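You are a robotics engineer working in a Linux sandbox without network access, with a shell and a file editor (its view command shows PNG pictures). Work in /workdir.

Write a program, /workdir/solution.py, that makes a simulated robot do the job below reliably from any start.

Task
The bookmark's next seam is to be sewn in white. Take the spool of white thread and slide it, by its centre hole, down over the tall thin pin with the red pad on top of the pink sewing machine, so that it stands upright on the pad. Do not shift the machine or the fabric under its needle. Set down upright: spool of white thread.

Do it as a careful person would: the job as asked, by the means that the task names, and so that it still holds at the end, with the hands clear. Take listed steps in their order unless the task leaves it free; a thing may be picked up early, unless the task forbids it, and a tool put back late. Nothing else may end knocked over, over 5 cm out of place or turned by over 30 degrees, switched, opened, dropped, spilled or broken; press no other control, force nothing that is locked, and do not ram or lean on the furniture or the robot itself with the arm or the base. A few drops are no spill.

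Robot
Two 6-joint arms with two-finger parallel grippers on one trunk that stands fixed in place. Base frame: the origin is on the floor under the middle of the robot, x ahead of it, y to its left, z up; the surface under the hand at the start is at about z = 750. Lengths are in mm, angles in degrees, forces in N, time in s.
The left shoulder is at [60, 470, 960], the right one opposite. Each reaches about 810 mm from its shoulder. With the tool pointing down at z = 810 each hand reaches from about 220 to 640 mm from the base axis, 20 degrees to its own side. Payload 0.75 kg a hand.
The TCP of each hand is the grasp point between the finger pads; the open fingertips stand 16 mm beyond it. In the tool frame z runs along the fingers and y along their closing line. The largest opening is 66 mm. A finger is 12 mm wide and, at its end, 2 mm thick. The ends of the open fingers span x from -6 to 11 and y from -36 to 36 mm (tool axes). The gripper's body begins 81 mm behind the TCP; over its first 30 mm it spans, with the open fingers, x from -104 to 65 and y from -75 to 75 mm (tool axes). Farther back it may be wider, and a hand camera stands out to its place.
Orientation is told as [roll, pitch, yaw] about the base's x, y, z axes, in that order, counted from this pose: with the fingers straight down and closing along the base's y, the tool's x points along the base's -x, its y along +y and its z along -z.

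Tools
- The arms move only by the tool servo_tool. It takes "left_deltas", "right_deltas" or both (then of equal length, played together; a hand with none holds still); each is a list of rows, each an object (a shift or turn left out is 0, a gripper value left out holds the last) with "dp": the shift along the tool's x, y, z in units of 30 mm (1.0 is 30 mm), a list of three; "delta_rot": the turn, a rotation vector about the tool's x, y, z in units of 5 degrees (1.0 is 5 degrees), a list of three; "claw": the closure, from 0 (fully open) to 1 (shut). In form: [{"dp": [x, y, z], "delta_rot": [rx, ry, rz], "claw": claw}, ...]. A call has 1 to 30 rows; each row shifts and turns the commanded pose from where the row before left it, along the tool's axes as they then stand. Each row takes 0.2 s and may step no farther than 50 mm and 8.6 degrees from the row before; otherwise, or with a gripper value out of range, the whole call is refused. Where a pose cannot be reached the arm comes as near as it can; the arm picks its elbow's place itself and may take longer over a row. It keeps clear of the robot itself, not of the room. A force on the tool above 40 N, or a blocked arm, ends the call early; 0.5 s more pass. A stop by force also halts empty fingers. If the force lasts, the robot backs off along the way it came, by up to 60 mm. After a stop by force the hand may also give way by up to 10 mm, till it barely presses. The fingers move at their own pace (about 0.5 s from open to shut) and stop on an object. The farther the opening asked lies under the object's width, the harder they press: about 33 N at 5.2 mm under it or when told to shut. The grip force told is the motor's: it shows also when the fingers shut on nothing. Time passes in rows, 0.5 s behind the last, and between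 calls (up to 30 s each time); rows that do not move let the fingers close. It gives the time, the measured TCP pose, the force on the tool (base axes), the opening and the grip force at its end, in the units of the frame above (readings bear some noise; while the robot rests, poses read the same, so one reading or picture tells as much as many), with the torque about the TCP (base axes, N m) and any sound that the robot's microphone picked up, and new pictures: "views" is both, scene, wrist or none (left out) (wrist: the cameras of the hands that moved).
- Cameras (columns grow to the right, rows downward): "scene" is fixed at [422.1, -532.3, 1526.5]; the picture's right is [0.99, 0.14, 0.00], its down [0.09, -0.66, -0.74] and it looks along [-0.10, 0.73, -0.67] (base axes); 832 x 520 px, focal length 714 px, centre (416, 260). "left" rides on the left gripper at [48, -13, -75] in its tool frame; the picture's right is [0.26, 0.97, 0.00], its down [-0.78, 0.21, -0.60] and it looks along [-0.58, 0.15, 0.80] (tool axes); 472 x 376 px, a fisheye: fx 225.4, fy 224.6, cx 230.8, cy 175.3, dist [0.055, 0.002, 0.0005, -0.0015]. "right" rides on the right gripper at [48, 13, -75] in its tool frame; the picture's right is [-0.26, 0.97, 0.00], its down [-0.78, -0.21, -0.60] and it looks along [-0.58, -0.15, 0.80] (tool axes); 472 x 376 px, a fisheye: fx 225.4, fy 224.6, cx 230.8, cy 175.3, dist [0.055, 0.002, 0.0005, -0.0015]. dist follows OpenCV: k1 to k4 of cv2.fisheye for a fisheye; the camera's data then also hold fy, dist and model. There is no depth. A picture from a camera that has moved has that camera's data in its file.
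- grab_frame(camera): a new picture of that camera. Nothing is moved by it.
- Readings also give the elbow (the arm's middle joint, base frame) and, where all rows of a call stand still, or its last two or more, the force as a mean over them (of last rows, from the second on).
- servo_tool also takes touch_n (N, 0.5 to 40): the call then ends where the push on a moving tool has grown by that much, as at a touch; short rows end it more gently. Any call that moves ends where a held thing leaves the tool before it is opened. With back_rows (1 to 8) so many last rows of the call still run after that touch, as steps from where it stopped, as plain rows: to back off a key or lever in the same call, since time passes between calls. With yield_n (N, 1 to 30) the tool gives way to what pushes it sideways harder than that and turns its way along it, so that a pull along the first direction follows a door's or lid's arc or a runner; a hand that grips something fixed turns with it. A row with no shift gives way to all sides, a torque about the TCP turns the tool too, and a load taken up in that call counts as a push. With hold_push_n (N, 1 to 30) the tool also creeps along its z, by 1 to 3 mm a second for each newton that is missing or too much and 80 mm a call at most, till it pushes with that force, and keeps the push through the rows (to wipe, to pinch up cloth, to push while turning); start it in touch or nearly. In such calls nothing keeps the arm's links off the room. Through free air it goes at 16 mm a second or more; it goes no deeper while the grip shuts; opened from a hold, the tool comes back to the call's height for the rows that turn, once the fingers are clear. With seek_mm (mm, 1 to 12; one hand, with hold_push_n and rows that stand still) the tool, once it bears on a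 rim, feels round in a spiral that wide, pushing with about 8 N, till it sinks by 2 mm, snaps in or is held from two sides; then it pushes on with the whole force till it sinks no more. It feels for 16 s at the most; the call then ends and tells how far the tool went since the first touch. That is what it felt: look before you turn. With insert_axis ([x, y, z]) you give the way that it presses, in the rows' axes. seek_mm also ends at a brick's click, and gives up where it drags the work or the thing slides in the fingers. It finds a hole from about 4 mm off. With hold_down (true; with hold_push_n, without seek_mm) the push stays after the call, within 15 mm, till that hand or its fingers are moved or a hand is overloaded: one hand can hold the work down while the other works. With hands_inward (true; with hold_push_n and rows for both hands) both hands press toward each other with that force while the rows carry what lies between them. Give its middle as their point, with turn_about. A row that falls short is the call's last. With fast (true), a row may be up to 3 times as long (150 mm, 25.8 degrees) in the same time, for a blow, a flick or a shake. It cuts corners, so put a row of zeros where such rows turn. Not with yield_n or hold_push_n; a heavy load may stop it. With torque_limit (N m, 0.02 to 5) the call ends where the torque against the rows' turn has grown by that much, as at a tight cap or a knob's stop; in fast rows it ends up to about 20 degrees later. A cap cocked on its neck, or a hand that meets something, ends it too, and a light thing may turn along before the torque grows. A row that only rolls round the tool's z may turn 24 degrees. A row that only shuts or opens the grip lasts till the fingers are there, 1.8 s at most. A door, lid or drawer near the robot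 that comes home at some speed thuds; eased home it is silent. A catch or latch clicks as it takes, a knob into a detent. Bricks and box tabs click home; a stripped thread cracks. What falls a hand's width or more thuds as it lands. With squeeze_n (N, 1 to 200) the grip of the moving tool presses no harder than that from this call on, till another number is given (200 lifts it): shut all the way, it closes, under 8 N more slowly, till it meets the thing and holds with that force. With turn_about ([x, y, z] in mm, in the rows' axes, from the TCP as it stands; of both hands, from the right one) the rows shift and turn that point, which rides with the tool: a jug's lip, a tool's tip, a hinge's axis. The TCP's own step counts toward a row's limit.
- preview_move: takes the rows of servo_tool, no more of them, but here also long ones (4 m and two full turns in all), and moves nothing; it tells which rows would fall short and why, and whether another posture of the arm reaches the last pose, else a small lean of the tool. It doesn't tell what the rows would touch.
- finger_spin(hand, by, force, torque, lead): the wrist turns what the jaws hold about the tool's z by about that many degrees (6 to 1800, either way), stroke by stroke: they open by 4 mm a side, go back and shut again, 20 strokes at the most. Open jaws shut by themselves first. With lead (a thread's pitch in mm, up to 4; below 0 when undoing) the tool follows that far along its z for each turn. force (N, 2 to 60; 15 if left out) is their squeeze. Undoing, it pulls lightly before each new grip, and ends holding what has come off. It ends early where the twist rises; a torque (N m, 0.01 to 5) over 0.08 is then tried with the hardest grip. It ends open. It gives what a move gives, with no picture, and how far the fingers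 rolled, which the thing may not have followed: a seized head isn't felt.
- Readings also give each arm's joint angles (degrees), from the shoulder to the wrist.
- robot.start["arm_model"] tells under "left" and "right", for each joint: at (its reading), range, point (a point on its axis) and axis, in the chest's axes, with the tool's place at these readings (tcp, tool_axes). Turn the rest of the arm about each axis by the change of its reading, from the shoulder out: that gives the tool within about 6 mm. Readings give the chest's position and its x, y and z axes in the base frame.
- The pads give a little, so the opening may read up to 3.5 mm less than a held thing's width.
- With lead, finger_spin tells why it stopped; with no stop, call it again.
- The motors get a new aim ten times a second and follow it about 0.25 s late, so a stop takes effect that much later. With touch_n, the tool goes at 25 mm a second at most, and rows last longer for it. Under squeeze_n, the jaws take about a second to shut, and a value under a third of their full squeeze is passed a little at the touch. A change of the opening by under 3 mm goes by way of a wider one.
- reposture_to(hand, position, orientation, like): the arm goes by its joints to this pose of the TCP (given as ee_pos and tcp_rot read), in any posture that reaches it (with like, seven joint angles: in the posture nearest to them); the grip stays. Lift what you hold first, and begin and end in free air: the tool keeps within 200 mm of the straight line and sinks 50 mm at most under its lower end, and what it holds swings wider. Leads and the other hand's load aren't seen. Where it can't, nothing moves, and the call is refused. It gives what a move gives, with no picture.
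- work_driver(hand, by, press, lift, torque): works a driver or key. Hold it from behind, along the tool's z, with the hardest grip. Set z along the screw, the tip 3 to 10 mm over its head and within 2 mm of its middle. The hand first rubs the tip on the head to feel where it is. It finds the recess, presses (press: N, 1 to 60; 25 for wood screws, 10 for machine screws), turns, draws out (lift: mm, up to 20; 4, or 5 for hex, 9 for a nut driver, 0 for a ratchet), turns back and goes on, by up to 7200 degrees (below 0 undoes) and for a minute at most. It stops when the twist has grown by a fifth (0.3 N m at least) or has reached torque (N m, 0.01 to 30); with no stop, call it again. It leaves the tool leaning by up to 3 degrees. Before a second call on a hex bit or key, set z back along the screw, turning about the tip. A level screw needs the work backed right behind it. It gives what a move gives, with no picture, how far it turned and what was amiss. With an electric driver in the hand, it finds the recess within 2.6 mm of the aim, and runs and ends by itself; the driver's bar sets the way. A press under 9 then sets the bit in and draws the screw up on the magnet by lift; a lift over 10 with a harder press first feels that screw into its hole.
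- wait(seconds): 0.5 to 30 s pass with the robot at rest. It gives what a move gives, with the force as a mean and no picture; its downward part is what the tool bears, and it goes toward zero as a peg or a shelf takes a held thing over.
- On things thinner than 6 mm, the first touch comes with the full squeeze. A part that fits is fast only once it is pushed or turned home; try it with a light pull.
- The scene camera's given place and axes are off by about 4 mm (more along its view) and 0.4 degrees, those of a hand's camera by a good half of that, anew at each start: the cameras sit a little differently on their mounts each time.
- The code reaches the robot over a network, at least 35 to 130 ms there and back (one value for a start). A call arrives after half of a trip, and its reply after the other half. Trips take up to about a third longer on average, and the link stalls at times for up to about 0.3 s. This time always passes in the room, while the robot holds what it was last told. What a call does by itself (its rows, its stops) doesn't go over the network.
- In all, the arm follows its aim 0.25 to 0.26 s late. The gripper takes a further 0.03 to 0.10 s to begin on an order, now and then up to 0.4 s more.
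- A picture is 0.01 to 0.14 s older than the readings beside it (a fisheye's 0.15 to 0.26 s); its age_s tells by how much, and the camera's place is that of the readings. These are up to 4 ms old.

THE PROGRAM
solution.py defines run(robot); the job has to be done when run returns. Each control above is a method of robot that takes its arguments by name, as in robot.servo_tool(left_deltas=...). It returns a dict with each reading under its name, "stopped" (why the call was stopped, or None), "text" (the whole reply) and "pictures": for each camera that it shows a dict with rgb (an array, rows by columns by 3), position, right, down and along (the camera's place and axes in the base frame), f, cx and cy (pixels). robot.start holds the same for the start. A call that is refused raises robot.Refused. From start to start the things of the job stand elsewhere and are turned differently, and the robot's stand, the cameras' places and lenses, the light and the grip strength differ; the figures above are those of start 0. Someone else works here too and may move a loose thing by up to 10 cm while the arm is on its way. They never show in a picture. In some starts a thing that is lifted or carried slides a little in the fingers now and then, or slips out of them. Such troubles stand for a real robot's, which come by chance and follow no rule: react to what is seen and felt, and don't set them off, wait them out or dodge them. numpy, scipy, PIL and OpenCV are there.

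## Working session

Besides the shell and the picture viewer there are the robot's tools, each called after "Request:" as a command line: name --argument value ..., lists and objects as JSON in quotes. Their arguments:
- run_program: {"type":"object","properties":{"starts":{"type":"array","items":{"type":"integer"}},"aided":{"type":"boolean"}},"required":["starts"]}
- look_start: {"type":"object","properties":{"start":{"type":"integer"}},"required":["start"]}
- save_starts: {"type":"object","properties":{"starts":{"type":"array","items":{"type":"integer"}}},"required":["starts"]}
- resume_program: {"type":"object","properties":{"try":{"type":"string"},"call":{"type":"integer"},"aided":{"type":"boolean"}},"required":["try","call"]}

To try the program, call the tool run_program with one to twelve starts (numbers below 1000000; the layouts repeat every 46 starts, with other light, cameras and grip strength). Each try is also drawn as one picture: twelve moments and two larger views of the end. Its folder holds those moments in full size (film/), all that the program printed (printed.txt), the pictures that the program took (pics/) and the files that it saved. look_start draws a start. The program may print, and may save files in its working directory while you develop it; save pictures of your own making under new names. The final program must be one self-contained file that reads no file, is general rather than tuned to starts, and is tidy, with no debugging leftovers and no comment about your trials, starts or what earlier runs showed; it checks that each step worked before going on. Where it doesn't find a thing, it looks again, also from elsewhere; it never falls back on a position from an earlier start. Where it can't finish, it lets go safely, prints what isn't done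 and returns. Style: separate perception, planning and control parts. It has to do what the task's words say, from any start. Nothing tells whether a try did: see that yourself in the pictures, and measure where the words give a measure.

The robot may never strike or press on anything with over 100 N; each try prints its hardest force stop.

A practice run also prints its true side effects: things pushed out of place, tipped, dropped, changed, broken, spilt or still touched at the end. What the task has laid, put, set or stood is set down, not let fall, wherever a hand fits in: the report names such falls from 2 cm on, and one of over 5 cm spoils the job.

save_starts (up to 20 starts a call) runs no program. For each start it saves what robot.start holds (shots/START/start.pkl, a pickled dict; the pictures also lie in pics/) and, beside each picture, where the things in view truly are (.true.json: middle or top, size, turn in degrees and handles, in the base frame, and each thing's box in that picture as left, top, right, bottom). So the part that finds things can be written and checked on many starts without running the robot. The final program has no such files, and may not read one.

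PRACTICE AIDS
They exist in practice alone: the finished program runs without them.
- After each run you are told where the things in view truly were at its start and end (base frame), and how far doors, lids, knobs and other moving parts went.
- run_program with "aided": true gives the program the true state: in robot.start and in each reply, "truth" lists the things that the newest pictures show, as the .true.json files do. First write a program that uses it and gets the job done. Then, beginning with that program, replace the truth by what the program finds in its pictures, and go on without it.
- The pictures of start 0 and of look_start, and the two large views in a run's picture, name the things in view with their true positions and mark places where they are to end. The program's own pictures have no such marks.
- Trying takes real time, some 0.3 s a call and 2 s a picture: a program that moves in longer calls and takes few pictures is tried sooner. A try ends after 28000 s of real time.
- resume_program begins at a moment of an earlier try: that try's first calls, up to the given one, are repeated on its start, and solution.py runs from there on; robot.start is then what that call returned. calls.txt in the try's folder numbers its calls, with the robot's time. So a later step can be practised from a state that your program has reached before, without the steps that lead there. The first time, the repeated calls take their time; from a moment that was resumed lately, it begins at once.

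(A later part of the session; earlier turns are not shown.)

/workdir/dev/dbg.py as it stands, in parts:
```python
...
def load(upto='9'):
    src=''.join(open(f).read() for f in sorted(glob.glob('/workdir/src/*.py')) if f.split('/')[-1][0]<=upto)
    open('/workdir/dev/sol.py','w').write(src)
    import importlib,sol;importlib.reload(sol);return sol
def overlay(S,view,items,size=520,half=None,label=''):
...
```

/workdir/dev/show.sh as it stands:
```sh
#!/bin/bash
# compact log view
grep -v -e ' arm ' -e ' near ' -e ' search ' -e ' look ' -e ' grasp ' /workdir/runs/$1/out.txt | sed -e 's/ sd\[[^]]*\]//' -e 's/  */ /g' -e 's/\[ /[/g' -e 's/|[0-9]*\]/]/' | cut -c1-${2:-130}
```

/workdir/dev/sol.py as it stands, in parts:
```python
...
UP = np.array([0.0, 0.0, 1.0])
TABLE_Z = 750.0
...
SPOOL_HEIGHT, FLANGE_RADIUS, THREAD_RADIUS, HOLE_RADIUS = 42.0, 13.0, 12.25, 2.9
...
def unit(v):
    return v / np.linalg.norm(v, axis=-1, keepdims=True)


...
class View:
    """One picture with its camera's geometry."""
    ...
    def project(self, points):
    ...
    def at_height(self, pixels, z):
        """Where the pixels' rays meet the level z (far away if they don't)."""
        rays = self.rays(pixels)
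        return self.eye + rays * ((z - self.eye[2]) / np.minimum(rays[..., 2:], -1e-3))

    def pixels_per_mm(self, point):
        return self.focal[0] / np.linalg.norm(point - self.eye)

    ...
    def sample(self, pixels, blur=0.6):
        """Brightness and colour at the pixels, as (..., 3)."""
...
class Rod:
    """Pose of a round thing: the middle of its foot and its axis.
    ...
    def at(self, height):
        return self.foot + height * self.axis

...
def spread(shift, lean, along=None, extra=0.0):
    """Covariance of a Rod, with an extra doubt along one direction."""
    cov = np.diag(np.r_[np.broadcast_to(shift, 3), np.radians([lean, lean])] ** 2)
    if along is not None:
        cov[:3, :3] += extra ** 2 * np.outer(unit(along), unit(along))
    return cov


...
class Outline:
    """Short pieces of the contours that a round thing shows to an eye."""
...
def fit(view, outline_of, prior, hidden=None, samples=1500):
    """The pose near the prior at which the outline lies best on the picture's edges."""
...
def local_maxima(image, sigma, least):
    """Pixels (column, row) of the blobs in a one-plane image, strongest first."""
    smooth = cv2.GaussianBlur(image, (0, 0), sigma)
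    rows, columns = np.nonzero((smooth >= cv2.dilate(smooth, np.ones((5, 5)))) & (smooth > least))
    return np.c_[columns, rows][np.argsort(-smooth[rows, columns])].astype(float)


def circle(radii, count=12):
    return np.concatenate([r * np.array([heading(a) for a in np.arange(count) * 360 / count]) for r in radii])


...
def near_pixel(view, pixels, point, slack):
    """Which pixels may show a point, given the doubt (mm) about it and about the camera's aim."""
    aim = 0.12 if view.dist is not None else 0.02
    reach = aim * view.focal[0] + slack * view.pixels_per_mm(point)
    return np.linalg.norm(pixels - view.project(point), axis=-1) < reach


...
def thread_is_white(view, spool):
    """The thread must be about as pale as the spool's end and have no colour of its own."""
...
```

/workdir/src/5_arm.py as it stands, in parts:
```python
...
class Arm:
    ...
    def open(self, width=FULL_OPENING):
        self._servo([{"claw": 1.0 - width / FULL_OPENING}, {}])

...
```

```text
truly, at the start (base frame, mm): spool of white thread middle [373.0, -100.0, 771.0], turned -59.0 degrees; spool pin top [522.0, 10.0, 969.0], turned -90.0 degrees; thread tension knob middle [466.0, 50.0, 924.0], turned to 135.0 degrees (shut 0.0, open 270.0); spindle cap middle [467.0, 1.0, 925.0], turned -90.0 degrees; top thread bobbin middle [475.0, 1.0, 924.0], turned -90.0 degrees; bobbin winder spindle middle [522.0, -32.0, 974.0], turned to -0.0 degrees (shut 0.0, open 360.0); handwheel middle [516.0, -93.0, 908.0], turned to -0.0 degrees (shut 0.0, open 360.0); sewing machine middle [514.0, 29.0, 879.0], turned -90.0 degrees; bobbin cover middle [485.0, 80.0, 802.0], slid to 0.0 (shut 0.0, open 34.0); presser foot lever middle [558.0, 77.0, 859.0], turned to -0.0 degrees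 (shut 0.0, open 75.0); lint brush middle [441.0, -166.0, 754.0], turned -82.0 degrees; presser foot middle [525.0, 79.0, 820.0], slid to 0.5 (shut 0.0, open 7.0); dotted fabric piece middle [511.0, 114.0, 802.0], its own corners [[467.0, 155.0, 795.0], [467.0, 73.0, 804.0], [555.0, 73.0, 804.0], [555.0, 154.0, 790.0]], 96% lying open; floral fabric piece middle [512.0, 115.0, 800.0], its own corners [[468.0, 154.0, 788.0], [468.0, 74.0, 803.0], [556.0, 74.0, 803.0], [556.0, 154.0, 789.0]], 98% lying open
truly, at the end (base frame, mm): spool of white thread middle [523.0, 10.0, 990.0], turned -48.0 degrees; spool pin top [522.0, 10.0, 969.0], turned -90.0 degrees; thread take-up lever middle [488.0, 67.0, 942.0], turned to 0.1 degrees (shut 0.0, open 60.0); handwheel middle [516.0, -93.0, 908.0], turned to -0.0 degrees (shut 0.0, open 360.0); thread tension knob middle [466.0, 50.0, 924.0], turned to 135.0 degrees (shut 0.0, open 270.0); sewing light button middle [485.0, -42.0, 930.0], slid to -0.0 (shut 0.0, open 2.0); speed switch middle [478.0, -51.0, 905.0], slid to 0.0 (shut 0.0, open 10.0); bobbin winder spindle middle [522.0, -32.0, 974.0], turned to -0.0 degrees (shut 0.0, open 360.0); checked cotton middle [545.0, -475.0, 764.0], its own corners [[462.0, -372.0, 768.0], [459.0, -566.0, 763.0], [616.0, -573.0, 763.0], [619.0, -379.0, 764.0]], 100% lying open; wool pressing mat middle [540.0, -470.0, 756.0], turned -90.0 degrees; lint brush middle [441.0, -166.0, 754.0], turned -82.0 degrees; spindle cap middle [467.0, 1.0, 925.0], turned -90.0 degrees; start and stop button middle [471.0, -50.0, 854.0], slid to -0.0 (shut 0.0, open 2.0); top thread bobbin middle [475.0, 1.0, 924.0], turned -90.0 degrees; pin dish middle [580.0, 380.0, 756.0], turned -90.0 degrees
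truly, parts that move: thread tension knob turns from 0 (shut) to 270 (open) degrees: 135 at the start, 135 to 135 on the way, 135 at the end; bobbin winder spindle turns from 0 (shut) to 360 (open) degrees: -0 at the start, -0 to -0 on the way, -0 at the end; handwheel turns from 0 (shut) to 360 (open) degrees: -0 at the start, -0 to -0 on the way, -0 at the end; bobbin cover slides from 0 (shut) to 34 (open) mm: 0 at the start, 0 to 0 on the way, 0 at the end; presser foot lever turns from 0 (shut) to 75 (open) degrees: -0 at the start, -0 to -0 on the way, -0 at the end; presser foot slides from 0 (shut) to 7 (open) mm: 0.5 at the start, 0.5 to 0.5 on the way, 0.5 at the end; needle bar slides from 0 (shut) to 15 (open) mm: 0.1 at the start, 0.1 to 0.1 on the way, 0.1 at the end; start and stop button slides from 0 (shut) to 2 (open) mm: -0 at the start, -0 to -0 on the way, -0 at the end
Done: the spool of white thread stands on the pad, over the pin.

start 75: the program ran to its end; ended at 147 s after 113 calls; force stops 0; side effects: none; picture: runs/014_start75/film.png
truly, at the start (base frame, mm): spool of white thread middle [273.0, -32.0, 771.0], turned -174.0 degrees; spool pin top [472.0, 10.0, 969.0], turned -90.0 degrees; sewing light button middle [435.0, -42.0, 930.0], slid to -0.0 (shut 0.0, open 2.0); bobbin winder spindle middle [472.0, -32.0, 974.0], turned to -0.0 degrees (shut 0.0, open 360.0); spindle cap middle [417.0, 1.0, 925.0], turned -90.0 degrees; top thread bobbin middle [425.0, 1.0, 924.0], turned -90.0 degrees; thread tension knob middle [416.0, 50.0, 924.0], turned to 135.0 degrees (shut 0.0, open 270.0); handwheel middle [466.0, -93.0, 908.0], turned to -0.0 degrees (shut 0.0, open 360.0); start and stop button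 middle [421.0, -50.0, 854.0], slid to -0.0 (shut 0.0, open 2.0); sewing machine middle [464.0, 29.0, 879.0], turned -90.0 degrees; presser foot lever middle [508.0, 77.0, 859.0], turned to -0.0 degrees (shut 0.0, open 75.0); lint brush middle [391.0, -166.0, 754.0], turned -82.0 degrees; bobbin cover middle [435.0, 80.0, 802.0], slid to 0.0 (shut 0.0, open 34.0); presser foot middle [475.0, 79.0, 820.0], slid to 0.5 (shut 0.0, open 7.0); dotted fabric piece middle [461.0, 114.0, 802.0], its own corners [[417.0, 155.0, 795.0], [417.0, 73.0, 804.0], [505.0, 73.0, 804.0], [505.0, 154.0, 790.0]], 96% lying open; floral fabric piece middle [462.0, 115.0, 800.0], its own corners [[418.0, 154.0, 788.0], [418.0, 74.0, 803.0], [506.0, 74.0, 803.0], [506.0, 154.0, 789.0]], 98% lying open
truly, at the end (base frame, mm): spool of white thread middle [474.0, 12.0, 990.0], turned -155.0 degrees; spool pin top [474.0, 12.0, 969.0], turned -89.0 degrees; thread take-up lever middle [439.0, 68.0, 942.0], turned to 0.1 degrees (shut 0.0, open 60.0); handwheel middle [470.0, -91.0, 908.0], turned to 0.0 degrees (shut 0.0, open 360.0); thread tension knob middle [417.0, 50.0, 924.0], turned to 135.0 degrees (shut 0.0, open 270.0); sewing light button middle [438.0, -41.0, 930.0], slid to -0.0 (shut 0.0, open 2.0); bobbin winder spindle middle [475.0, -30.0, 974.0], turned to 0.0 degrees (shut 0.0, open 360.0); speed switch middle [432.0, -50.0, 905.0], slid to 0.0 (shut 0.0, open 10.0); checked cotton middle [495.0, -475.0, 764.0], its own corners [[412.0, -372.0, 768.0], [409.0, -566.0, 763.0], [566.0, -573.0, 763.0], [569.0, -379.0, 764.0]], 100% lying open; wool pressing mat middle [490.0, -470.0, 756.0], turned -90.0 degrees; lint brush middle [391.0, -166.0, 754.0], turned -82.0 degrees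; pin dish middle [530.0, 380.0, 756.0], turned -90.0 degrees; start and stop button middle [425.0, -49.0, 854.0], slid to -0.0 (shut 0.0, open 2.0); spindle cap middle [419.0, 1.0, 925.0], turned -89.0 degrees; empty bobbin middle [529.0, 490.0, 760.0], turned -90.0 degrees; top thread bobbin middle [427.0, 1.0, 924.0], turned -88.0 degrees
truly, parts that move: sewing light button slides from 0 (shut) to 2 (open) mm: -0 at the start, -0 to -0 on the way, -0 at the end; bobbin winder spindle turns from 0 (shut) to 360 (open) degrees: -0 at the start, -0 to -0 on the way, 0 at the end; thread tension knob turns from 0 (shut) to 270 (open) degrees: 135 at the start, 135 to 135 on the way, 135 at the end; handwheel turns from 0 (shut) to 360 (open) degrees: -0 at the start, -0 to -0 on the way, 0 at the end; start and stop button slides from 0 (shut) to 2 (open) mm: -0 at the start, -0 to -0 on the way, -0 at the end; presser foot lever turns from 0 (shut) to 75 (open) degrees: -0 at the start, -0 to -0 on the way, -0 at the end; bobbin cover slides from 0 (shut) to 34 (open) mm: 0 at the start, 0 to 0 on the way, 0 at the end; presser foot slides from 0 (shut) to 7 (open) mm: 0.5 at the start, 0.4 to 0.6 on the way, 0.5 at the end
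Trying again: the spool is no longer where it was
Done: the spool of white thread stands on the pad, over the pin.

start 77: the program ran to its end; ended at 110 s after 90 calls; force stops 0; side effects: none; picture: runs/014_start77/film.png
truly, at the start (base frame, mm): spool of white thread middle [321.0, -6.0, 771.0], turned 179.0 degrees; spool pin top [522.0, 60.0, 969.0], turned -90.0 degrees; thread tension knob middle [466.0, 100.0, 924.0], turned to 135.0 degrees (shut 0.0, open 270.0); spindle cap middle [467.0, 51.0, 925.0], turned -90.0 degrees; top thread bobbin middle [475.0, 51.0, 924.0], turned -90.0 degrees; sewing light button middle [485.0, 8.0, 930.0], slid to -0.0 (shut 0.0, open 2.0); bobbin winder spindle middle [522.0, 18.0, 974.0], turned to -0.0 degrees (shut 0.0, open 360.0); handwheel middle [516.0, -43.0, 908.0], turned to -0.0 degrees (shut 0.0, open 360.0); start and stop button middle [471.0, 0.0, 854.0], slid to -0.0 (shut 0.0, open 2.0); bobbin cover middle [484.0, 130.0, 802.0], slid to 0.0 (shut 0.0, open 34.0); sewing machine middle [514.0, 79.0, 879.0], turned -90.0 degrees; presser foot middle [525.0, 129.0, 820.0], slid to 0.5 (shut 0.0, open 7.0); dotted fabric piece middle [511.0, 164.0, 802.0], its own corners [[467.0, 205.0, 795.0], [467.0, 123.0, 804.0], [555.0, 123.0, 804.0], [554.0, 204.0, 790.0]], 96% lying open; lint brush middle [441.0, -116.0, 754.0], turned -82.0 degrees
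truly, at the end (base frame, mm): spool of white thread middle [523.0, 61.0, 990.0], turned -158.0 degrees; spool pin top [522.0, 60.0, 969.0], turned -90.0 degrees; thread take-up lever middle [488.0, 117.0, 941.0], turned to 0.4 degrees (shut 0.0, open 60.0); thread tension knob middle [466.0, 100.0, 924.0], turned to 135.0 degrees (shut 0.0, open 270.0); spindle cap middle [467.0, 51.0, 925.0], turned -90.0 degrees; top thread bobbin middle [475.0, 51.0, 924.0], turned -90.0 degrees; checked cotton middle [545.0, -425.0, 764.0], its own corners [[462.0, -322.0, 768.0], [459.0, -516.0, 763.0], [616.0, -523.0, 763.0], [619.0, -329.0, 764.0]], 100% lying open; dotted fabric piece middle [511.0, 164.0, 802.0], its own corners [[467.0, 205.0, 794.0], [467.0, 123.0, 804.0], [555.0, 123.0, 804.0], [554.0, 204.0, 790.0]], 98% lying open; floral fabric piece middle [512.0, 165.0, 800.0], its own corners [[468.0, 204.0, 788.0], [468.0, 124.0, 803.0], [556.0, 124.0, 803.0], [556.0, 205.0, 789.0]], 98% lying open; wool pressing mat middle [540.0, -420.0, 756.0], turned -90.0 degrees; bobbin winder spindle middle [522.0, 18.0, 974.0], turned to -0.0 degrees (shut 0.0, open 360.0); bobbin cover middle [485.0, 130.0, 802.0], slid to 0.0 (shut 0.0, open 34.0); presser foot middle [525.0, 129.0, 820.0], slid to 0.5 (shut 0.0, open 7.0); handwheel middle [516.0, -43.0, 908.0], turned to -0.0 degrees (shut 0.0, open 360.0); sewing light button middle [485.0, 8.0, 930.0], slid to -0.0 (shut 0.0, open 2.0)
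truly, parts that move: thread tension knob turns from 0 (shut) to 270 (open) degrees: 135 at the start, 135 to 135 on the way, 135 at the end; sewing light button slides from 0 (shut) to 2 (open) mm: -0 at the start, -0 to -0 on the way, -0 at the end; bobbin winder spindle turns from 0 (shut) to 360 (open) degrees: -0 at the start, -0 to -0 on the way, -0 at the end; handwheel turns from 0 (shut) to 360 (open) degrees: -0 at the start, -0 to -0 on the way, -0 at the end; start and stop button slides from 0 (shut) to 2 (open) mm: -0 at the start, -0 to -0 on the way, -0 at the end; bobbin cover slides from 0 (shut) to 34 (open) mm: 0 at the start, 0 to 0 on the way, 0 at the end; presser foot slides from 0 (shut) to 7 (open) mm: 0.5 at the start, 0.5 to 0.5 on the way, 0.5 at the end; needle bar slides from 0 (shut) to 15 (open) mm: 0.1 at the start, 0.1 to 0.1 on the way, 0.1 at the end
Done: the spool of white thread stands on the pad, over the pin.

start 78: the program ran to its end; ended at 275 s after 111 calls; force stops 0; side effects: none; picture: runs/014_start78/film.png
truly, at the start (base frame, mm): spool of white thread middle [299.0, -120.0, 771.0], turned 85.0 degrees; spool pin top [572.0, 10.0, 969.0], turned -90.0 degrees; thread tension knob middle [516.0, 50.0, 924.0], turned to 135.0 degrees (shut 0.0, open 270.0); spindle cap middle [517.0, 1.0, 925.0], turned -90.0 degrees; top thread bobbin middle [525.0, 1.0, 924.0], turned -90.0 degrees; sewing light button middle [535.0, -42.0, 930.0], slid to -0.0 (shut 0.0, open 2.0); bobbin winder spindle middle [572.0, -32.0, 974.0], turned to -0.0 degrees (shut 0.0, open 360.0); speed switch middle [528.0, -51.0, 905.0], slid to 0.0 (shut 0.0, open 10.0); handwheel middle [566.0, -93.0, 908.0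], turned to -0.0 degrees (shut 0.0, open 360.0); start and stop button middle [521.0, -50.0, 854.0], slid to -0.0 (shut 0.0, open 2.0); sewing machine middle [564.0, 29.0, 879.0], turned -90.0 degrees; bobbin cover middle [535.0, 80.0, 802.0], slid to 0.0 (shut 0.0, open 34.0); presser foot lever middle [608.0, 77.0, 859.0], turned to -0.0 degrees (shut 0.0, open 75.0); presser foot middle [575.0, 79.0, 820.0], slid to 0.5 (shut 0.0, open 7.0); dotted fabric piece middle [561.0, 114.0, 802.0], its own corners [[517.0, 155.0, 795.0], [517.0, 73.0, 804.0], [605.0, 73.0, 804.0], [605.0, 154.0, 790.0]], 96% lying open; floral fabric piece middle [562.0, 115.0, 800.0], its own corners [[518.0, 154.0, 788.0], [518.0, 74.0, 803.0], [606.0, 74.0, 803.0], [606.0, 154.0, 789.0]], 98% lying open
truly, at the end (base frame, mm): spool of white thread middle [299.0, -120.0, 771.0], turned 85.0 degrees; spool pin top [572.0, 10.0, 969.0], turned -90.0 degrees; handwheel middle [566.0, -93.0, 908.0], turned to -0.0 degrees (shut 0.0, open 360.0); thread tension knob middle [516.0, 50.0, 924.0], turned to 135.0 degrees (shut 0.0, open 270.0); sewing light button middle [535.0, -42.0, 930.0], slid to -0.0 (shut 0.0, open 2.0); speed switch middle [528.0, -51.0, 905.0], slid to 0.0 (shut 0.0, open 10.0); bobbin winder spindle middle [572.0, -32.0, 974.0], turned to -0.0 degrees (shut 0.0, open 360.0); lint brush middle [491.0, -166.0, 754.0], turned -82.0 degrees
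truly, parts that move: thread tension knob turns from 0 (shut) to 270 (open) degrees: 135 at the start, 135 to 135 on the way, 135 at the end; sewing light button slides from 0 (shut) to 2 (open) mm: -0 at the start, -0 to -0 on the way, -0 at the end; bobbin winder spindle turns from 0 (shut) to 360 (open) degrees: -0 at the start, -0 to -0 on the way, -0 at the end; speed switch slides from 0 (shut) to 10 (open) mm: 0 at the start, 0 to 0 on the way, 0 at the end; handwheel turns from 0 (shut) to 360 (open) degrees: -0 at the start, -0 to -0 on the way, -0 at the end; start and stop button slides from 0 (shut) to 2 (open) mm: -0 at the start, -0 to -0 on the way, -0 at the end; bobbin cover slides from 0 (shut) to 34 (open) mm: 0 at the start, 0 to 0 on the way, 0 at the end; presser foot lever turns from 0 (shut) to 75 (open) degrees: -0 at the start, -0 to -0 on the way, -0 at the end
Trying again: the spool is no longer where it was
Trying again: the spool is no longer where it was
Trying again: the spool is no longer where it was
Trying again: the spool is no longer where it was
Trying again: the spool is no longer where it was
Trying again: the spool is no longer where it was
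Trying again: the spool is no longer where it was
Trying again: the spool is no longer where it was
Trying again: the spool is no longer where it was
Trying again: the spool is no longer where it was
Trying again: the spool is no longer where it was
Trying again: the spool is no longer where it was
Not done: the spool of white thread is not on the pin, as too many attempts failed
```

```bash
cd /workdir; for s in 65 78; do echo "== $s"; grep -v ' arm ' runs/014_start$s/out.txt | sed -e 's/ sd\[[^]]*\]//' -e 's/  */ /g' | cut -c1-200 | head -16; done; echo; dev/show.sh 014_start75 140 | tail -n +8
```

```text
== 65
[0|0] room [521.09 69.42 966.4 ] lean[-0.02 -0.04] pin.q=0.62 heading=88.59
MACHINE ([514.0, 79.0, 879.0], -90.0, 0)
[3|5] room [521.08 69.49 966.35] lean[-0.07 -0.05] pin.q=0.63 heading=88.60
[4|5] on pad [518.89 70.67 967.91] lean[-0.53 -1.36] spool.q=0.17 miss=3.11 red=0.60
[5|5] search [273.04 -33.86 751.04] lean[-0.15 -0.14] spool.q=0.79
[5|5] grasp [273.04 -33.86 751.04] lean[-0.15 -0.14] grasp=Grasp(hand='left', lean=50.0, azimuth=np.float64(-97.08596985258872), opening=66.0)
[8|15] look spool=None TRUE ([271.0, -38.0, 771.0], 0)
[8|15] SETBACK the spool is no longer where it was
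[11|24] on pad [520.09 70.22 968.23] lean[-1.97 3.17] spool.q=0.17 miss=2.33 red=0.62
[12|24] search [273.04 -33.96 751.1 ] lean[-0.1 -0.11] spool.q=0.80
[12|24] grasp [273.04 -33.96 751.1 ] lean[-0.1 -0.11] grasp=Grasp(hand='left', lean=50.0, azimuth=np.float64(-97.09026027307611), opening=66.0)
[15|32] look spool=None TRUE ([271.0, -38.0, 771.0], 0)
[15|32] SETBACK the spool is no longer where it was
[18|41] on pad [520.97 70.77 968.56] lean[-0.18 -1.41] spool.q=0.15 miss=2.64 red=0.61
[19|41] search [272.77 -33.49 750.52] lean[-0.13 -0.13] spool.q=0.80
[19|41] grasp [272.77 -33.49 750.52] lean[-0.13 -0.13] grasp=Grasp(hand='left', lean=50.0, azimuth=np.float64(-97.09760704327937), opening=66.0)
== 78
[0|0] room [569.27 13.84 966.55] lean[-0.19 -0.33] pin.q=0.70 heading=91.39
MACHINE ([564.0, 29.0, 879.0], -90.0, 0)
[3|5] room [569.29 13.71 966.72] lean[-0.17 -0.34] pin.q=0.69 heading=91.38
[4|5] on pad [569.24 13.81 967. ] lean[1.19 2.65] spool.q=0.24 miss=0.26 red=0.72
[5|5] search [ 298.3 -118.09 749.76] lean[-0.02 -0.06] spool.q=0.79
[5|5] grasp [ 298.3 -118.09 749.76] lean[-0.02 -0.06] grasp=Grasp(hand='left', lean=55.0, azimuth=np.float64(-77.94854010843628), opening=66.0)
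[9|17] look spool=None TRUE ([299.0, -120.0, 771.0], 0)
[9|17] SETBACK the spool is no longer where it was
[13|29] on pad [570.91 13.67 967.03] lean[-0.55 2.52] spool.q=0.21 miss=1.74 red=0.70
[14|29] search [ 298.45 -118.19 749.95] lean[-0.08 -0.05] spool.q=0.77
[14|29] grasp [ 298.45 -118.19 749.95] lean[-0.08 -0.05] grasp=Grasp(hand='left', lean=55.0, azimuth=np.float64(-77.93918310661357), opening=66.0)
[18|40] look spool=None TRUE ([299.0, -120.0, 771.0], 0)
[18|40] SETBACK the spool is no longer where it was
[22|52] on pad [569.17 13.71 967.11] lean[1.16 2.65] spool.q=0.21 miss=0.28 red=0.70
[23|52] search [ 298.67 -118.39 750.26] lean[-0.16 -0.01] spool.q=0.77
[23|52] grasp [ 298.67 -118.39 750.26] lean[-0.16 -0.01] grasp=Grasp(hand='left', lean=55.0, azimuth=np.float64(-77.92753893873534), opening=66.0)

[34] held [434.13 39.3 1031.72] lean[0.42 0.37] spool.q=0.49 grip=[15.44 0.67 15.04] lean=49.91 TRUE ([426.0, 32.0, 1053.0], 3)
[36] held [434.44 40.12 1028.88] lean[-0.16 0.18] spool.q=0.49 grip=[17.9 1.36 16.56] lean=49.68 TRUE ([427.0, 32.0, 1051.0], 3)
[38] hand [-49.42 24.38 31.64] lean[0.54 -3.47] pin.q=0.53 spool.q=0.49
[38] watch [-44.15 21.14 30.86] lean[-12.71 6.15] pin.q=0.40 spool.q=0.31 chi=48.03
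[38] scene [-44.35 23.27 21.82] lean[-0.89 -3.22] pin.q=0.72 spool.q=0.69 chi=14.17
[38] fused [-41.29 17.72 29.91] lean[-0.51 -3.14] TRUE ([427.0, 32.0, 1050.0], 3)
[40] held [475.57 27.13 1026.18] lean[-4.69 7.85] spool.q=0.54 grip=[15.81 1.4 14.85] lean=50.04 TRUE ([463.0, 20.0, 1047.0], 10)
[42] hand [-9.03 8.7 26.55] lean[-2.54 3.62] pin.q=0.57 spool.q=0.54
[42] watch [-12.13 8.06 27.56] lean[-3.14 3.58] pin.q=0.41 spool.q=0.17 chi=3.22
[42] scene [-7.15 10.52 15.34] lean[-5.51 4.77] pin.q=0.70 spool.q=0.67 chi=13.72
[42] fused [-3.94 4.24 25.49] lean[-4.72 4.38] TRUE ([464.0, 20.0, 1047.0], 10)
[42] lean error e=[-1.09 0.52] wanted=[-3.63 3.87]
[43] steer off=[-2.23 3.79 23.39] load=0.00
[44] steer off=[0.81 2.91 26.4 ] load=0.00
[45] steer off=[0.7 0.85 23.5 ] load=-1.66
[46] steer off=[0.8 -0.25 22.2 ] load=-1.32
[47] steer off=[0.76 0.01 20.29] load=0.00
[48] steer off=[-0.82 -0.86 13.6 ] load=-2.67
[49] steer off=[-0.52 -0.1 12.68] load=-0.33
[50] steer off=[-0.57 -0.25 10.26] load=-0.99
[51] steer off=[0.75 0.74 9.25] load=0.00
[52] steer off=[0.74 0.03 7.55] load=0.00
[53] steer off=[0.39 -0.13 6.64] load=2.33
[54] held [479.84 22.64 1007.45] lean[-4.31 7.55] spool.q=0.53 grip=[15.68 1.28 14.84] lean=49.92 TRUE ([467.0, 14.0, 1028.0], 9)
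[56] hand [-6.39 4.79 3.52] lean[-4.16 4.86] pin.q=0.52 spool.q=0.53
[56] watch [3.73 8.1 -1.58] lean[-8.2 6.03] pin.q=0.40 spool.q=0.41 chi=28.14
[56] scene [-4.23 7.25 -7.31] lean[-5.53 5.01] pin.q=0.75 spool.q=0.68 chi=7.08
[56] fused [-2.1 1.79 -0.51] lean[-6.75 7.12] TRUE ([467.0, 14.0, 1028.0], 9)
[56] lean error e=[-4.95 5.21] wanted=[-1.79 1.91]
[60] held [479.84 23.83 1022.77] lean[-3.92 7.15] spool.q=0.52 grip=[15.64 1.3 14.96] lean=49.77 TRUE ([468.0, 16.0, 1044.0], 8)
[62] hand [-3.84 5.5 20.25] lean[-2.68 3.53] pin.q=0.56 spool.q=0.52
[62] watch [1.97 9.09 20.28] lean[-7.15 6.94] pin.q=0.39 spool.q=0.20 chi=7.90
[62] scene [-3. 8.62 10.69] lean[-4.85 3.95] pin.q=0.67 spool.q=0.69 chi=5.60
[62] fused [-0.18 2.5 19.7 ] lean[-4.65 4.56] TRUE ([468.0, 16.0, 1044.0], 8)
[62] lean error e=[-0.82 0.56] wanted=[-3.83 3.99]
[63] steer off=[0.1 2.12 21.62] load=-4.03
[64] steer off=[0.44 2.22 22.03] load=-1.70
[65] steer off=[1.49 0.77 19.61] load=-4.36
[66] steer off=[1.19 -1.33 20.44] load=-3.03
[67] steer off=[-0.8 -1.52 17.5 ] load=-1.71
[68] steer off=[-0.87 0.38 14.04] load=-0.38
[69] steer off=[-0.68 -0.22 9.52] load=-2.05
[70] steer off=[-0.64 -0.57 7.5 ] load=-1.72
[71] steer off=[-0.84 -0.97 6.8 ] load=-0.39
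[72] steer off=[-0.41 -1.14 4.39] load=-1.71
[73] steer off=[0.67 -0.5 3.68] load=-2.71
[74] held [480.46 20.65 1006.81] lean[-2.53 6.21] spool.q=0.52 grip=[15.62 1.02 14.91] lean=49.83 TRUE ([469.0, 13.0, 1028.0], 7)
[76] hand [-4.48 3.04 2.89] lean[-1.96 3.14] pin.q=0.56 spool.q=0.52
[76] watch [5.27 7.3 -2.71] lean[-6.13 4.82] pin.q=0.40 spool.q=0.42 chi=31.47
[76] scene [-2.23 4.9 -6.86] lean[-4.07 3.88] pin.q=0.68 spool.q=0.68 chi=6.88
[76] fused [0.3 -0.68 1.75] lean[-3.91 4.26] TRUE ([469.0, 13.0, 1028.0], 7)
[76] lean error e=[-1.26 1.47] wanted=[-2.65 2.79]
[77] steer off=[0.49 -0.79 1.35] load=-1.50
[78] steer off=[-0.21 -0.68 0.63] load=-1.50
[79] steer off=[-0.38 -0.6 -0.07] load=-1.29
[80] steer off=[-0.1 -0.68 -0.68] load=-1.07
[81] steer off=[0.28 -0.29 -0.98] load=0.14
MACHINE ([464.0, 30.0, 880.0], -89.0, 1)
[82] steer off=[-0.34 0.26 -3.51] load=0.35
[83] steer off=[-0. 0.19 -5.62] load=-0.44
[84] steer off=[-0.12 -0.02 -6.32] load=-0.23
[85] held [480.29 21. 998.83] lean[-1.91 5.42] spool.q=0.51 grip=[15.32 0.99 15.18] lean=49.74 TRUE ([469.0, 13.0, 1020.0], 6)
[87] hand [-4.03 3.22 -5.94] lean[-0.88 2.44] pin.q=0.53 spool.q=0.51
[87] watch [0.96 1.75 -4.62] lean[-7.01 6.75] pin.q=0.45 spool.q=0.23 chi=16.25
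[87] scene [1.02 -0.4 -8.79] lean[-4.12 3.63] pin.q=0.69 spool.q=0.68 chi=9.07
[87] fused [1.26 -1.08 -7.54] lean[-3.76 3.84] TRUE ([469.0, 13.0, 1019.0], 6)
MACHINE ([463.0, 30.0, 880.0], -89.0, 1)
[89] steer off=[0.31 -1.46 -11.39] load=-0.90
MACHINE ([464.0, 30.0, 880.0], -89.0, 1)
[90] steer off=[0.61 -1.17 -11.59] load=0.43
MACHINE ([463.0, 30.0, 880.0], -89.0, 1)
[91] steer off=[0.37 -0.24 -15.53] load=-0.36
[92] steer off=[0.69 -0.57 -15.82] load=0.97
[93] steer off=[-0.66 -0.6 -20.86] load=-0.81
[94] held [478.22 21.91 985.34] lean[0.83 1.74] spool.q=0.46 grip=[15.71 1.16 14.95] lean=52.20 TRUE ([468.0, 13.0, 1006.0], 1)
[96] hand [-5.13 4.45 -19.55] lean[1.81 -1.51] pin.q=0.43 spool.q=0.46
[96] watch [0.18 4.54 -24.71] lean[-2.74 -0.09] pin.q=0.31 spool.q=0.28 chi=30.17
[96] scene [0.75 -0.99 -20.59] lean[-0.93 -0.38] pin.q=0.65 spool.q=0.67 chi=8.74
[96] fused [0.39 -0.18 -21.33] lean[-0.55 -0.7 ] TRUE ([469.0, 13.0, 1006.0], 1)
[97] steer off=[1.05 -0.27 -22.44] load=-0.48
[98] steer off=[0.69 0.14 -26.76] load=-2.14
[99] steer off=[0.63 -0.47 -28.26] load=-0.81
MACHINE ([463.0, 31.0, 880.0], -89.0, 1)
[100] steer off=[0.78 0.31 -32.38] load=-1.47
[101] steer off=[-0.6 0.79 -35.81] load=-1.13
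[102] steer off=[0.02 0.56 -36.6 ] load=-0.79
[103] steer off=[0.28 0.78 -36.71] load=0.42
[104] steer off=[0.38 0.78 -36.81] load=1.64
[105] steer off=[0.38 0.58 -36.81] load=2.86
[106] held [478.01 22.71 969.61] lean[2.1 1.39] spool.q=0.44 grip=[16.01 1.04 14.99] lean=51.32 TRUE ([469.0, 13.0, 991.0], 1)
[106] down [0.19 0.61 -37.06] lean[0.72 -1.04] load=2.86
MACHINE ([466.0, 31.0, 879.0], -89.0, 0)
[110] on pad [479.45 21.7 963.84] lean[5.49 -0.91] spool.q=0.24 miss=1.95 red=0.04
[113] on pad [467.1 8.57 968.27] lean[0.43 -1.13] spool.q=0.72 miss=2.99 red=0.02
real 424s cpu 28s
```

```bash
cd /workdir && cat dev/montage.py; cat > dev/r1.py <<'EOF'
import sys;sys.path.insert(0,'/workdir/dev')
from dbg import *
S=load();S.note=lambda *a,**k:None
R=lambda d:S.Rod(d[0],d[1],d[2],d[3])
L=pickle.load(open('/workdir/runs/014_start75/log.pkl','rb'))['log']
ims=[]
for e in L:
    if e['call'] in (42,76,87) and e['tag'].strip() in('hand','watch','scene') and 'pin' in e:
        v=S.View(e['pic'])
        ims.append(overlay(S,v,[(S.pin_outline,R(e['pin'])),(S.spool_outline,R(e['spool']))],size=420,label=f"{e['call']} {e['tag']}"))
cv2.imwrite('/workdir/view/a.png',np.vstack([np.hstack(ims[i:i+3]) for i in range(0,len(ims),3)]))
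ims=[]
for s in (65,78):
    L=pickle.load(open(f'/workdir/runs/014_start{s}/log.pkl','rb'))['log']
    e=[e for e in L if e['tag']=='look'][0]
    ims.append(cv2.resize(np.asarray(e['pic']['rgb'],np.uint8)[::-1,::-1,::-1],None,fx=1.5,fy=1.5,interpolation=cv2.INTER_CUBIC))
cv2.imwrite('/workdir/view/b.png',np.hstack(ims))
EOF
python dev/r1.py
```

```text
import sys,cv2,numpy as np
def montage(ims,cols,path,scale=1.0):
    ims=[cv2.resize(i,None,fx=scale,fy=scale,interpolation=cv2.INTER_AREA if scale<1 else cv2.INTER_CUBIC) for i in ims]
    h=max(i.shape[0] for i in ims);w=max(i.shape[1] for i in ims)
    rows=(len(ims)+cols-1)//cols
    o=np.zeros((rows*h,cols*w,3),np.uint8)
    for k,i in enumerate(ims):
        o[k//cols*h:k//cols*h+i.shape[0],k%cols*w:k%cols*w+i.shape[1]]=i
    cv2.imwrite(path,o)
```

View /workdir/view/b.png

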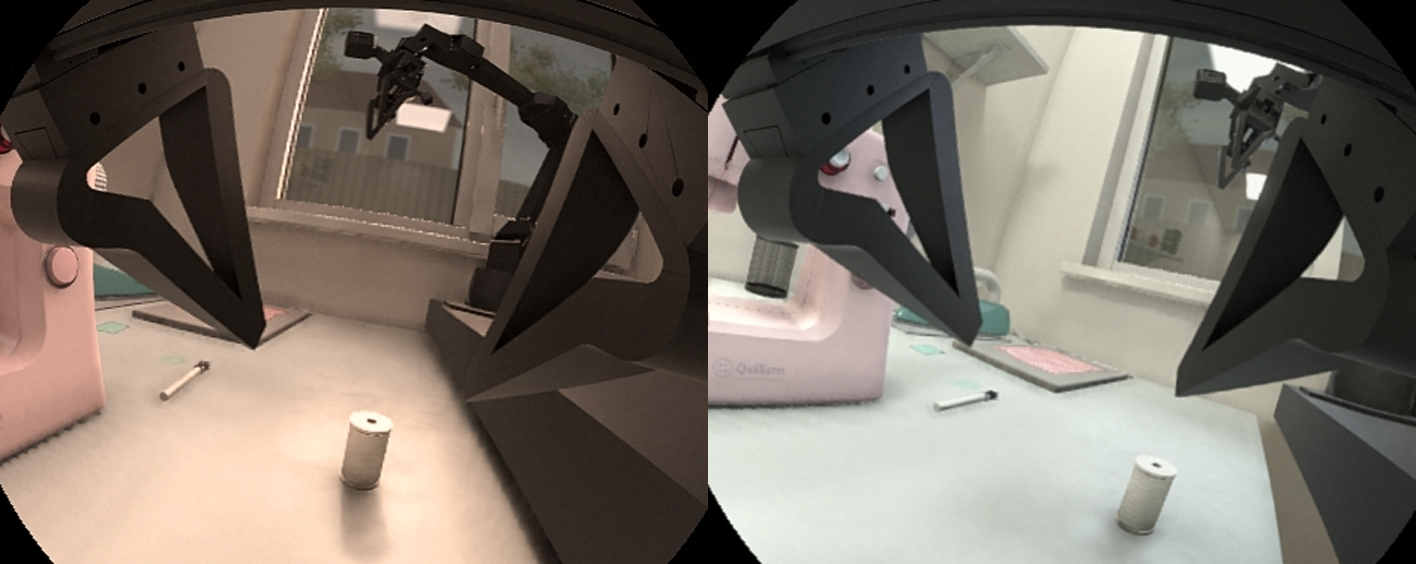

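View /workdir/view/a.png

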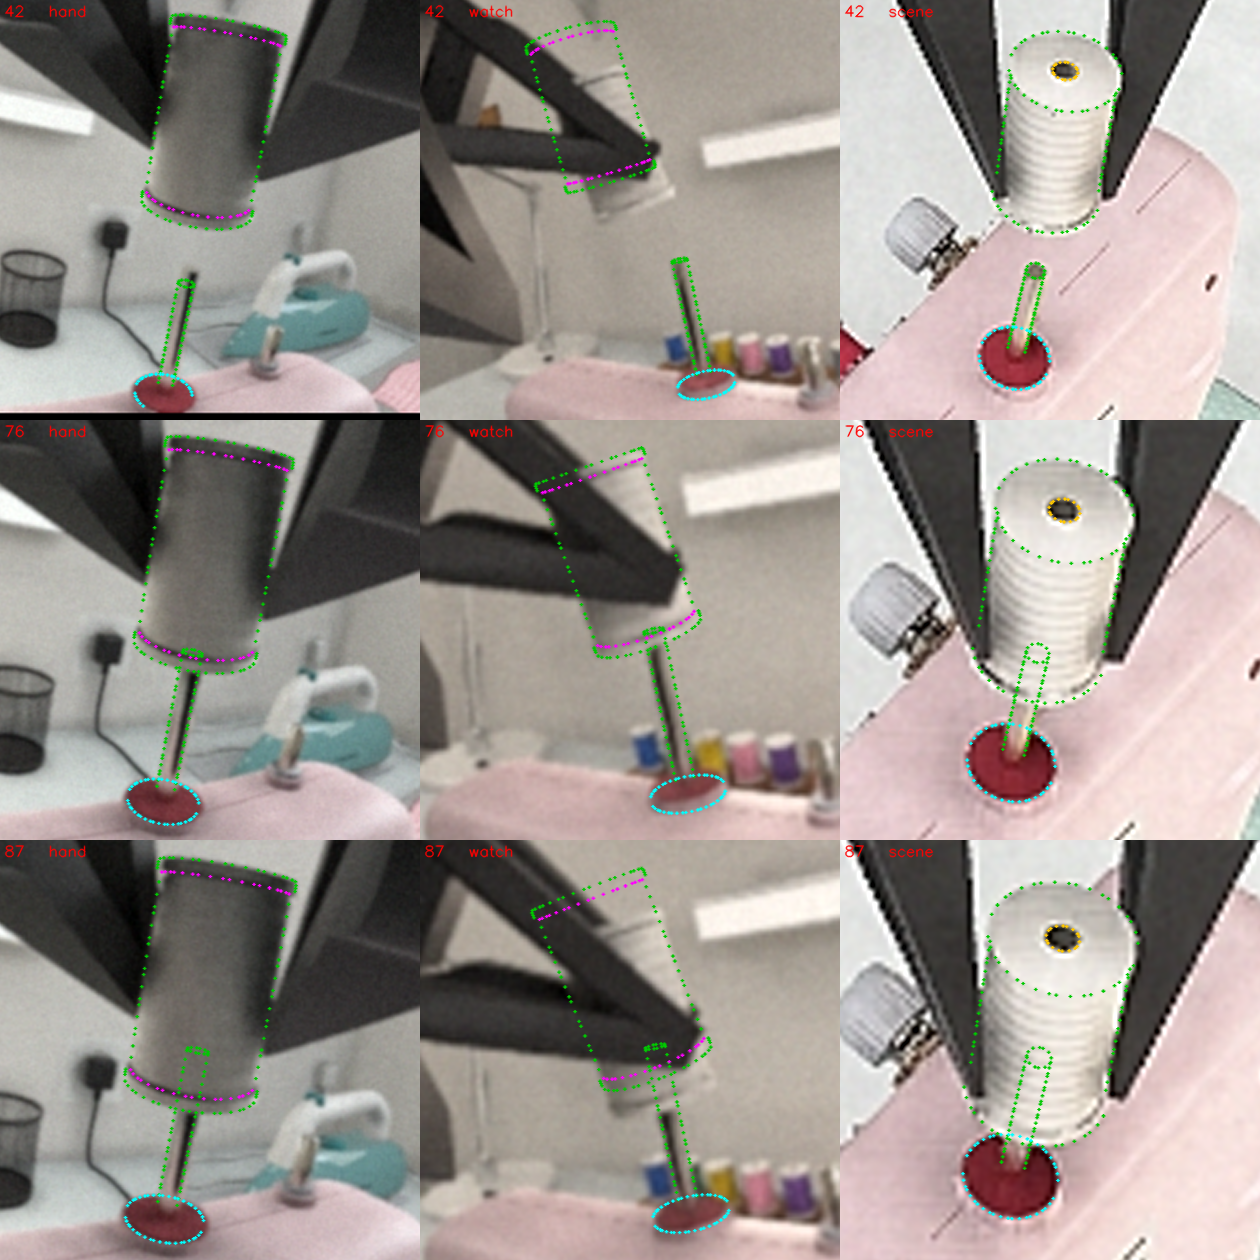

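```bash
cd /workdir && cat dev/w9.py; cat > dev/r2.py <<'EOF'
import sys;sys.path.insert(0,'/workdir/dev')
from dbg import *
S=load();S.note=lambda *a,**k:None
from sol import *
for s in (65,78):
    L=pickle.load(open(f'/workdir/runs/014_start{s}/log.pkl','rb'))['log']
    e=[e for e in L if e['tag']=='look'][0]
    ex=[e for e in L if e['tag']=='search'][0]['rod'][0]
    view=View(e['pic']);expected=ex
    scale = view.pixels_per_mm(expected)
    bright = np.log(cv2.GaussianBlur(view.planes[..., 0], (0, 0), 0.6) + 10)
    size = 2 * int(4.5 * scale + 1.5) + 1
    kernel = cv2.getStructuringElement(cv2.MORPH_ELLIPSE, (size, size))
    pixels = local_maxima(cv2.morphologyEx(bright, cv2.MORPH_BLACKHAT, kernel), max(scale, 0.8), 0.04)
    tops = view.at_height(pixels, TABLE_Z + SPOOL_HEIGHT)
    keep = near_pixel(view, pixels, expected + SPOOL_HEIGHT * UP, 25.0)
    pixels, tops = pixels[keep], tops[keep]
    print(s,scale,view.project(expected+42*UP),pixels,tops)
    rings = view.sample(view.project(tops[:, None] + circle([6.0, 9.0])))
    level = rings[..., 0].mean(1)
    hole = view.sample(pixels[:, None], 1.0)[:, 0, 0]
    likeness = np.minimum((rings[..., 0].min(1) - hole) / level, 0.4) - 2.0 * rings[..., 0].std(1) / level
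    print(level,hole,likeness)
    for i in np.argsort(-likeness)[:2]:
        sight = tops[i] - view.eye
        prior = Rod(tops[i] - SPOOL_HEIGHT * UP, cov=spread(1.5, 3.0, sight, 0.12 * np.linalg.norm(sight)))
        spool = fit(view, spool_outline, prior, samples=600)
        print(spool.foot,spool.axis,spool.quality,thread_is_white(view,spool))
        o = Outline(spool, view.eye)
        side = np.array([spool.at(h) + THREAD_RADIUS * unit(o.front + k * o.side) for h in (10, 18, 26) for k in (-0.5, 0, 0.5)])
        thread = view.sample(view.project(side)).mean(0)
        end = np.median(view.sample(view.project(spool.at(SPOOL_HEIGHT) + circle([8.0]))), 0)
        print(thread,end,np.linalg.norm(thread[1:] / thread[0] - end[1:] / end[0]))
EOF
python dev/r2.py
```

```text
# replay the gauge on logged pictures; compare with truth
from dbg import *
from multiprocessing import Pool
S=load('4');S.note=lambda *a,**k:None
def one(a):
    run,par=a
    for k,v in par.items(): setattr(S,k,v)
    D=pickle.load(open(run+'/log.pkl','rb'));L=D['log'];out=[]
    st=D['rec'][0][2];sp0=S.find_pin(S.View(st['pictures']['scene']))
    pad=np.array([t for t in st['truth'] if t['name']=='spool pin'][0]['top'])
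    g=S.PinGauge(sp0.foot,sp0);n=0
    for i,e in enumerate(L):
        if e['tag'].strip()!='hand' or L[i+2]['pic'] is None: continue
        n+=1
        if n>6: break
        o=g.measure(S.View(e['pic']),S.Rod(*e['spool']),{'watch':S.View(L[i+1]['pic']),'scene':S.View(L[i+2]['pic'])})
        if o is None: out.append([np.nan]*5);continue
        c,t=e['truth'];d=S.unit((pad-e['pic']['position'])[:2]);err=o.at(21)-(np.array(c)-pad-[0,0,40])
        out.append([err[:2]@d,np.cross(d,err[:2]),err[2],np.degrees(np.linalg.norm(o.axis[:2]))-t,np.degrees(o.axis[:2]@d)])
    return np.array(out)
if __name__=='__main__':
    runs=sorted(sum((glob.glob(f'/workdir/runs/{p}*') for p in sys.argv[1].split(',')),[]))
    for par in eval(sys.argv[2]):
        with Pool(2) as P: R=P.map(one,[(r,par) for r in runs])
        print(par)
        for r,x in zip(runs,R):
            if len(x): print('  ',r[-11:],'rad',x[:,0].round(1),'z',x[:,2].round(1),'lean',x[:,3].round(1),x[:,4].round())
        A=np.concatenate([x[1:] for x in R if len(x)]);print('  mean',np.nanmean(A,0),'sd',np.nanstd(A,0))
65 1.0234796159563984 [228.56  87.73] [[224.  95.]
 [214.  86.]
 [232.  50.]
 [237.  91.]
 [216.  78.]
 [241.  60.]
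 [227.  86.]
 [219.  65.]] [[269.33 -53.09 792.  ]
 [260.07 -37.85 792.  ]
 [272.72  19.92 792.  ]
 [280.6  -39.2  792.  ]
 [262.01 -22.41 792.  ]
 [279.44  10.34 792.  ]
 [271.46 -33.23 792.  ]
 [264.41  -1.49 792.  ]]
[246.9  201.51 117.9  213.93 171.27 151.03 164.18 165.69] [121.69 118.88  64.03 172.54 114.06 110.07 136.29 115.03] [ 0.36 -0.51 -0.39 -0.48 -0.61 -0.91 -0.66 -0.69]
[269.11 -43.1  754.65] [0.02 0.02 1.  ] 0.8273409912369891 False
[121.84  16.3  -22.19] [249.13   3.06 -14.07] 0.17483453
[266.23 -26.55 714.89] [ 0.   -0.06  1.  ] 0.27251693163145513 True
[169.05  19.63 -24.65] [ 91.77  12.49 -16.32] 0.03773964
78 1.03920932249876 [233.35  85.67] [[282. 112.]
 [237. 116.]
 [213. 120.]
 [207. 121.]
 [231. 117.]
 [219. 119.]
 [202. 122.]
 [225. 118.]
 [253. 121.]
 [262. 125.]
 [185.  63.]
 [235. 141.]
 [207. 128.]
 [224. 137.]
 [214. 132.]
 [242. 133.]] [[ 361.62 -139.01  792.  ]
 [ 338.71 -209.12  792.  ]
 [ 323.87 -271.16  792.  ]
 [ 319.12 -290.09  792.  ]
 [ 335.52 -222.91  792.  ]
 [ 328.15 -253.78  792.  ]
 [ 315.08 -308.59  792.  ]
 [ 332.01 -237.75  792.  ]
 [ 361.88 -209.14  792.  ]
 [ 378.55 -214.65  792.  ]
 [ 253.53 -103.45  792.  ]
 [ 419.86 -421.17  792.  ]
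 [ 335.06 -352.14  792.  ]
 [ 387.67 -405.92  792.  ]
 [ 355.96 -376.05  792.  ]
 [ 388.75 -308.42  792.  ]]
[177.38 110.49 116.67 116.83 118.22 118.33 118.35 119.33 114.36 116.41 208.22 161.3  173.38 175.74 179.43 204.56] [ 60.84  82.94  83.18  84.48  88.88  87.99  89.92  90.31 103.07 105.46 174.05 159.19 164.93 170.29 178.33 201.87] [-0.44 -0.48 -0.55 -0.56 -0.55 -0.55 -0.55 -0.56 -0.22 -0.22 -0.43 -0.08 -0.09 -0.07 -0.04 -0.05]
[ 353.5  -363.45  751.89] [ 0.   -0.04  1.  ] 0.31903488520470724 True
[153.41  -2.12  -4.38] [178.38   9.33 -12.16] 0.07707672
[ 404.81 -345.85  742.76] [-0.01 -0.    1.  ] 0.2562975296834644 False
[152.7   -0.47  -7.06] [203.64  29.02 -16.23] 0.14935791
```

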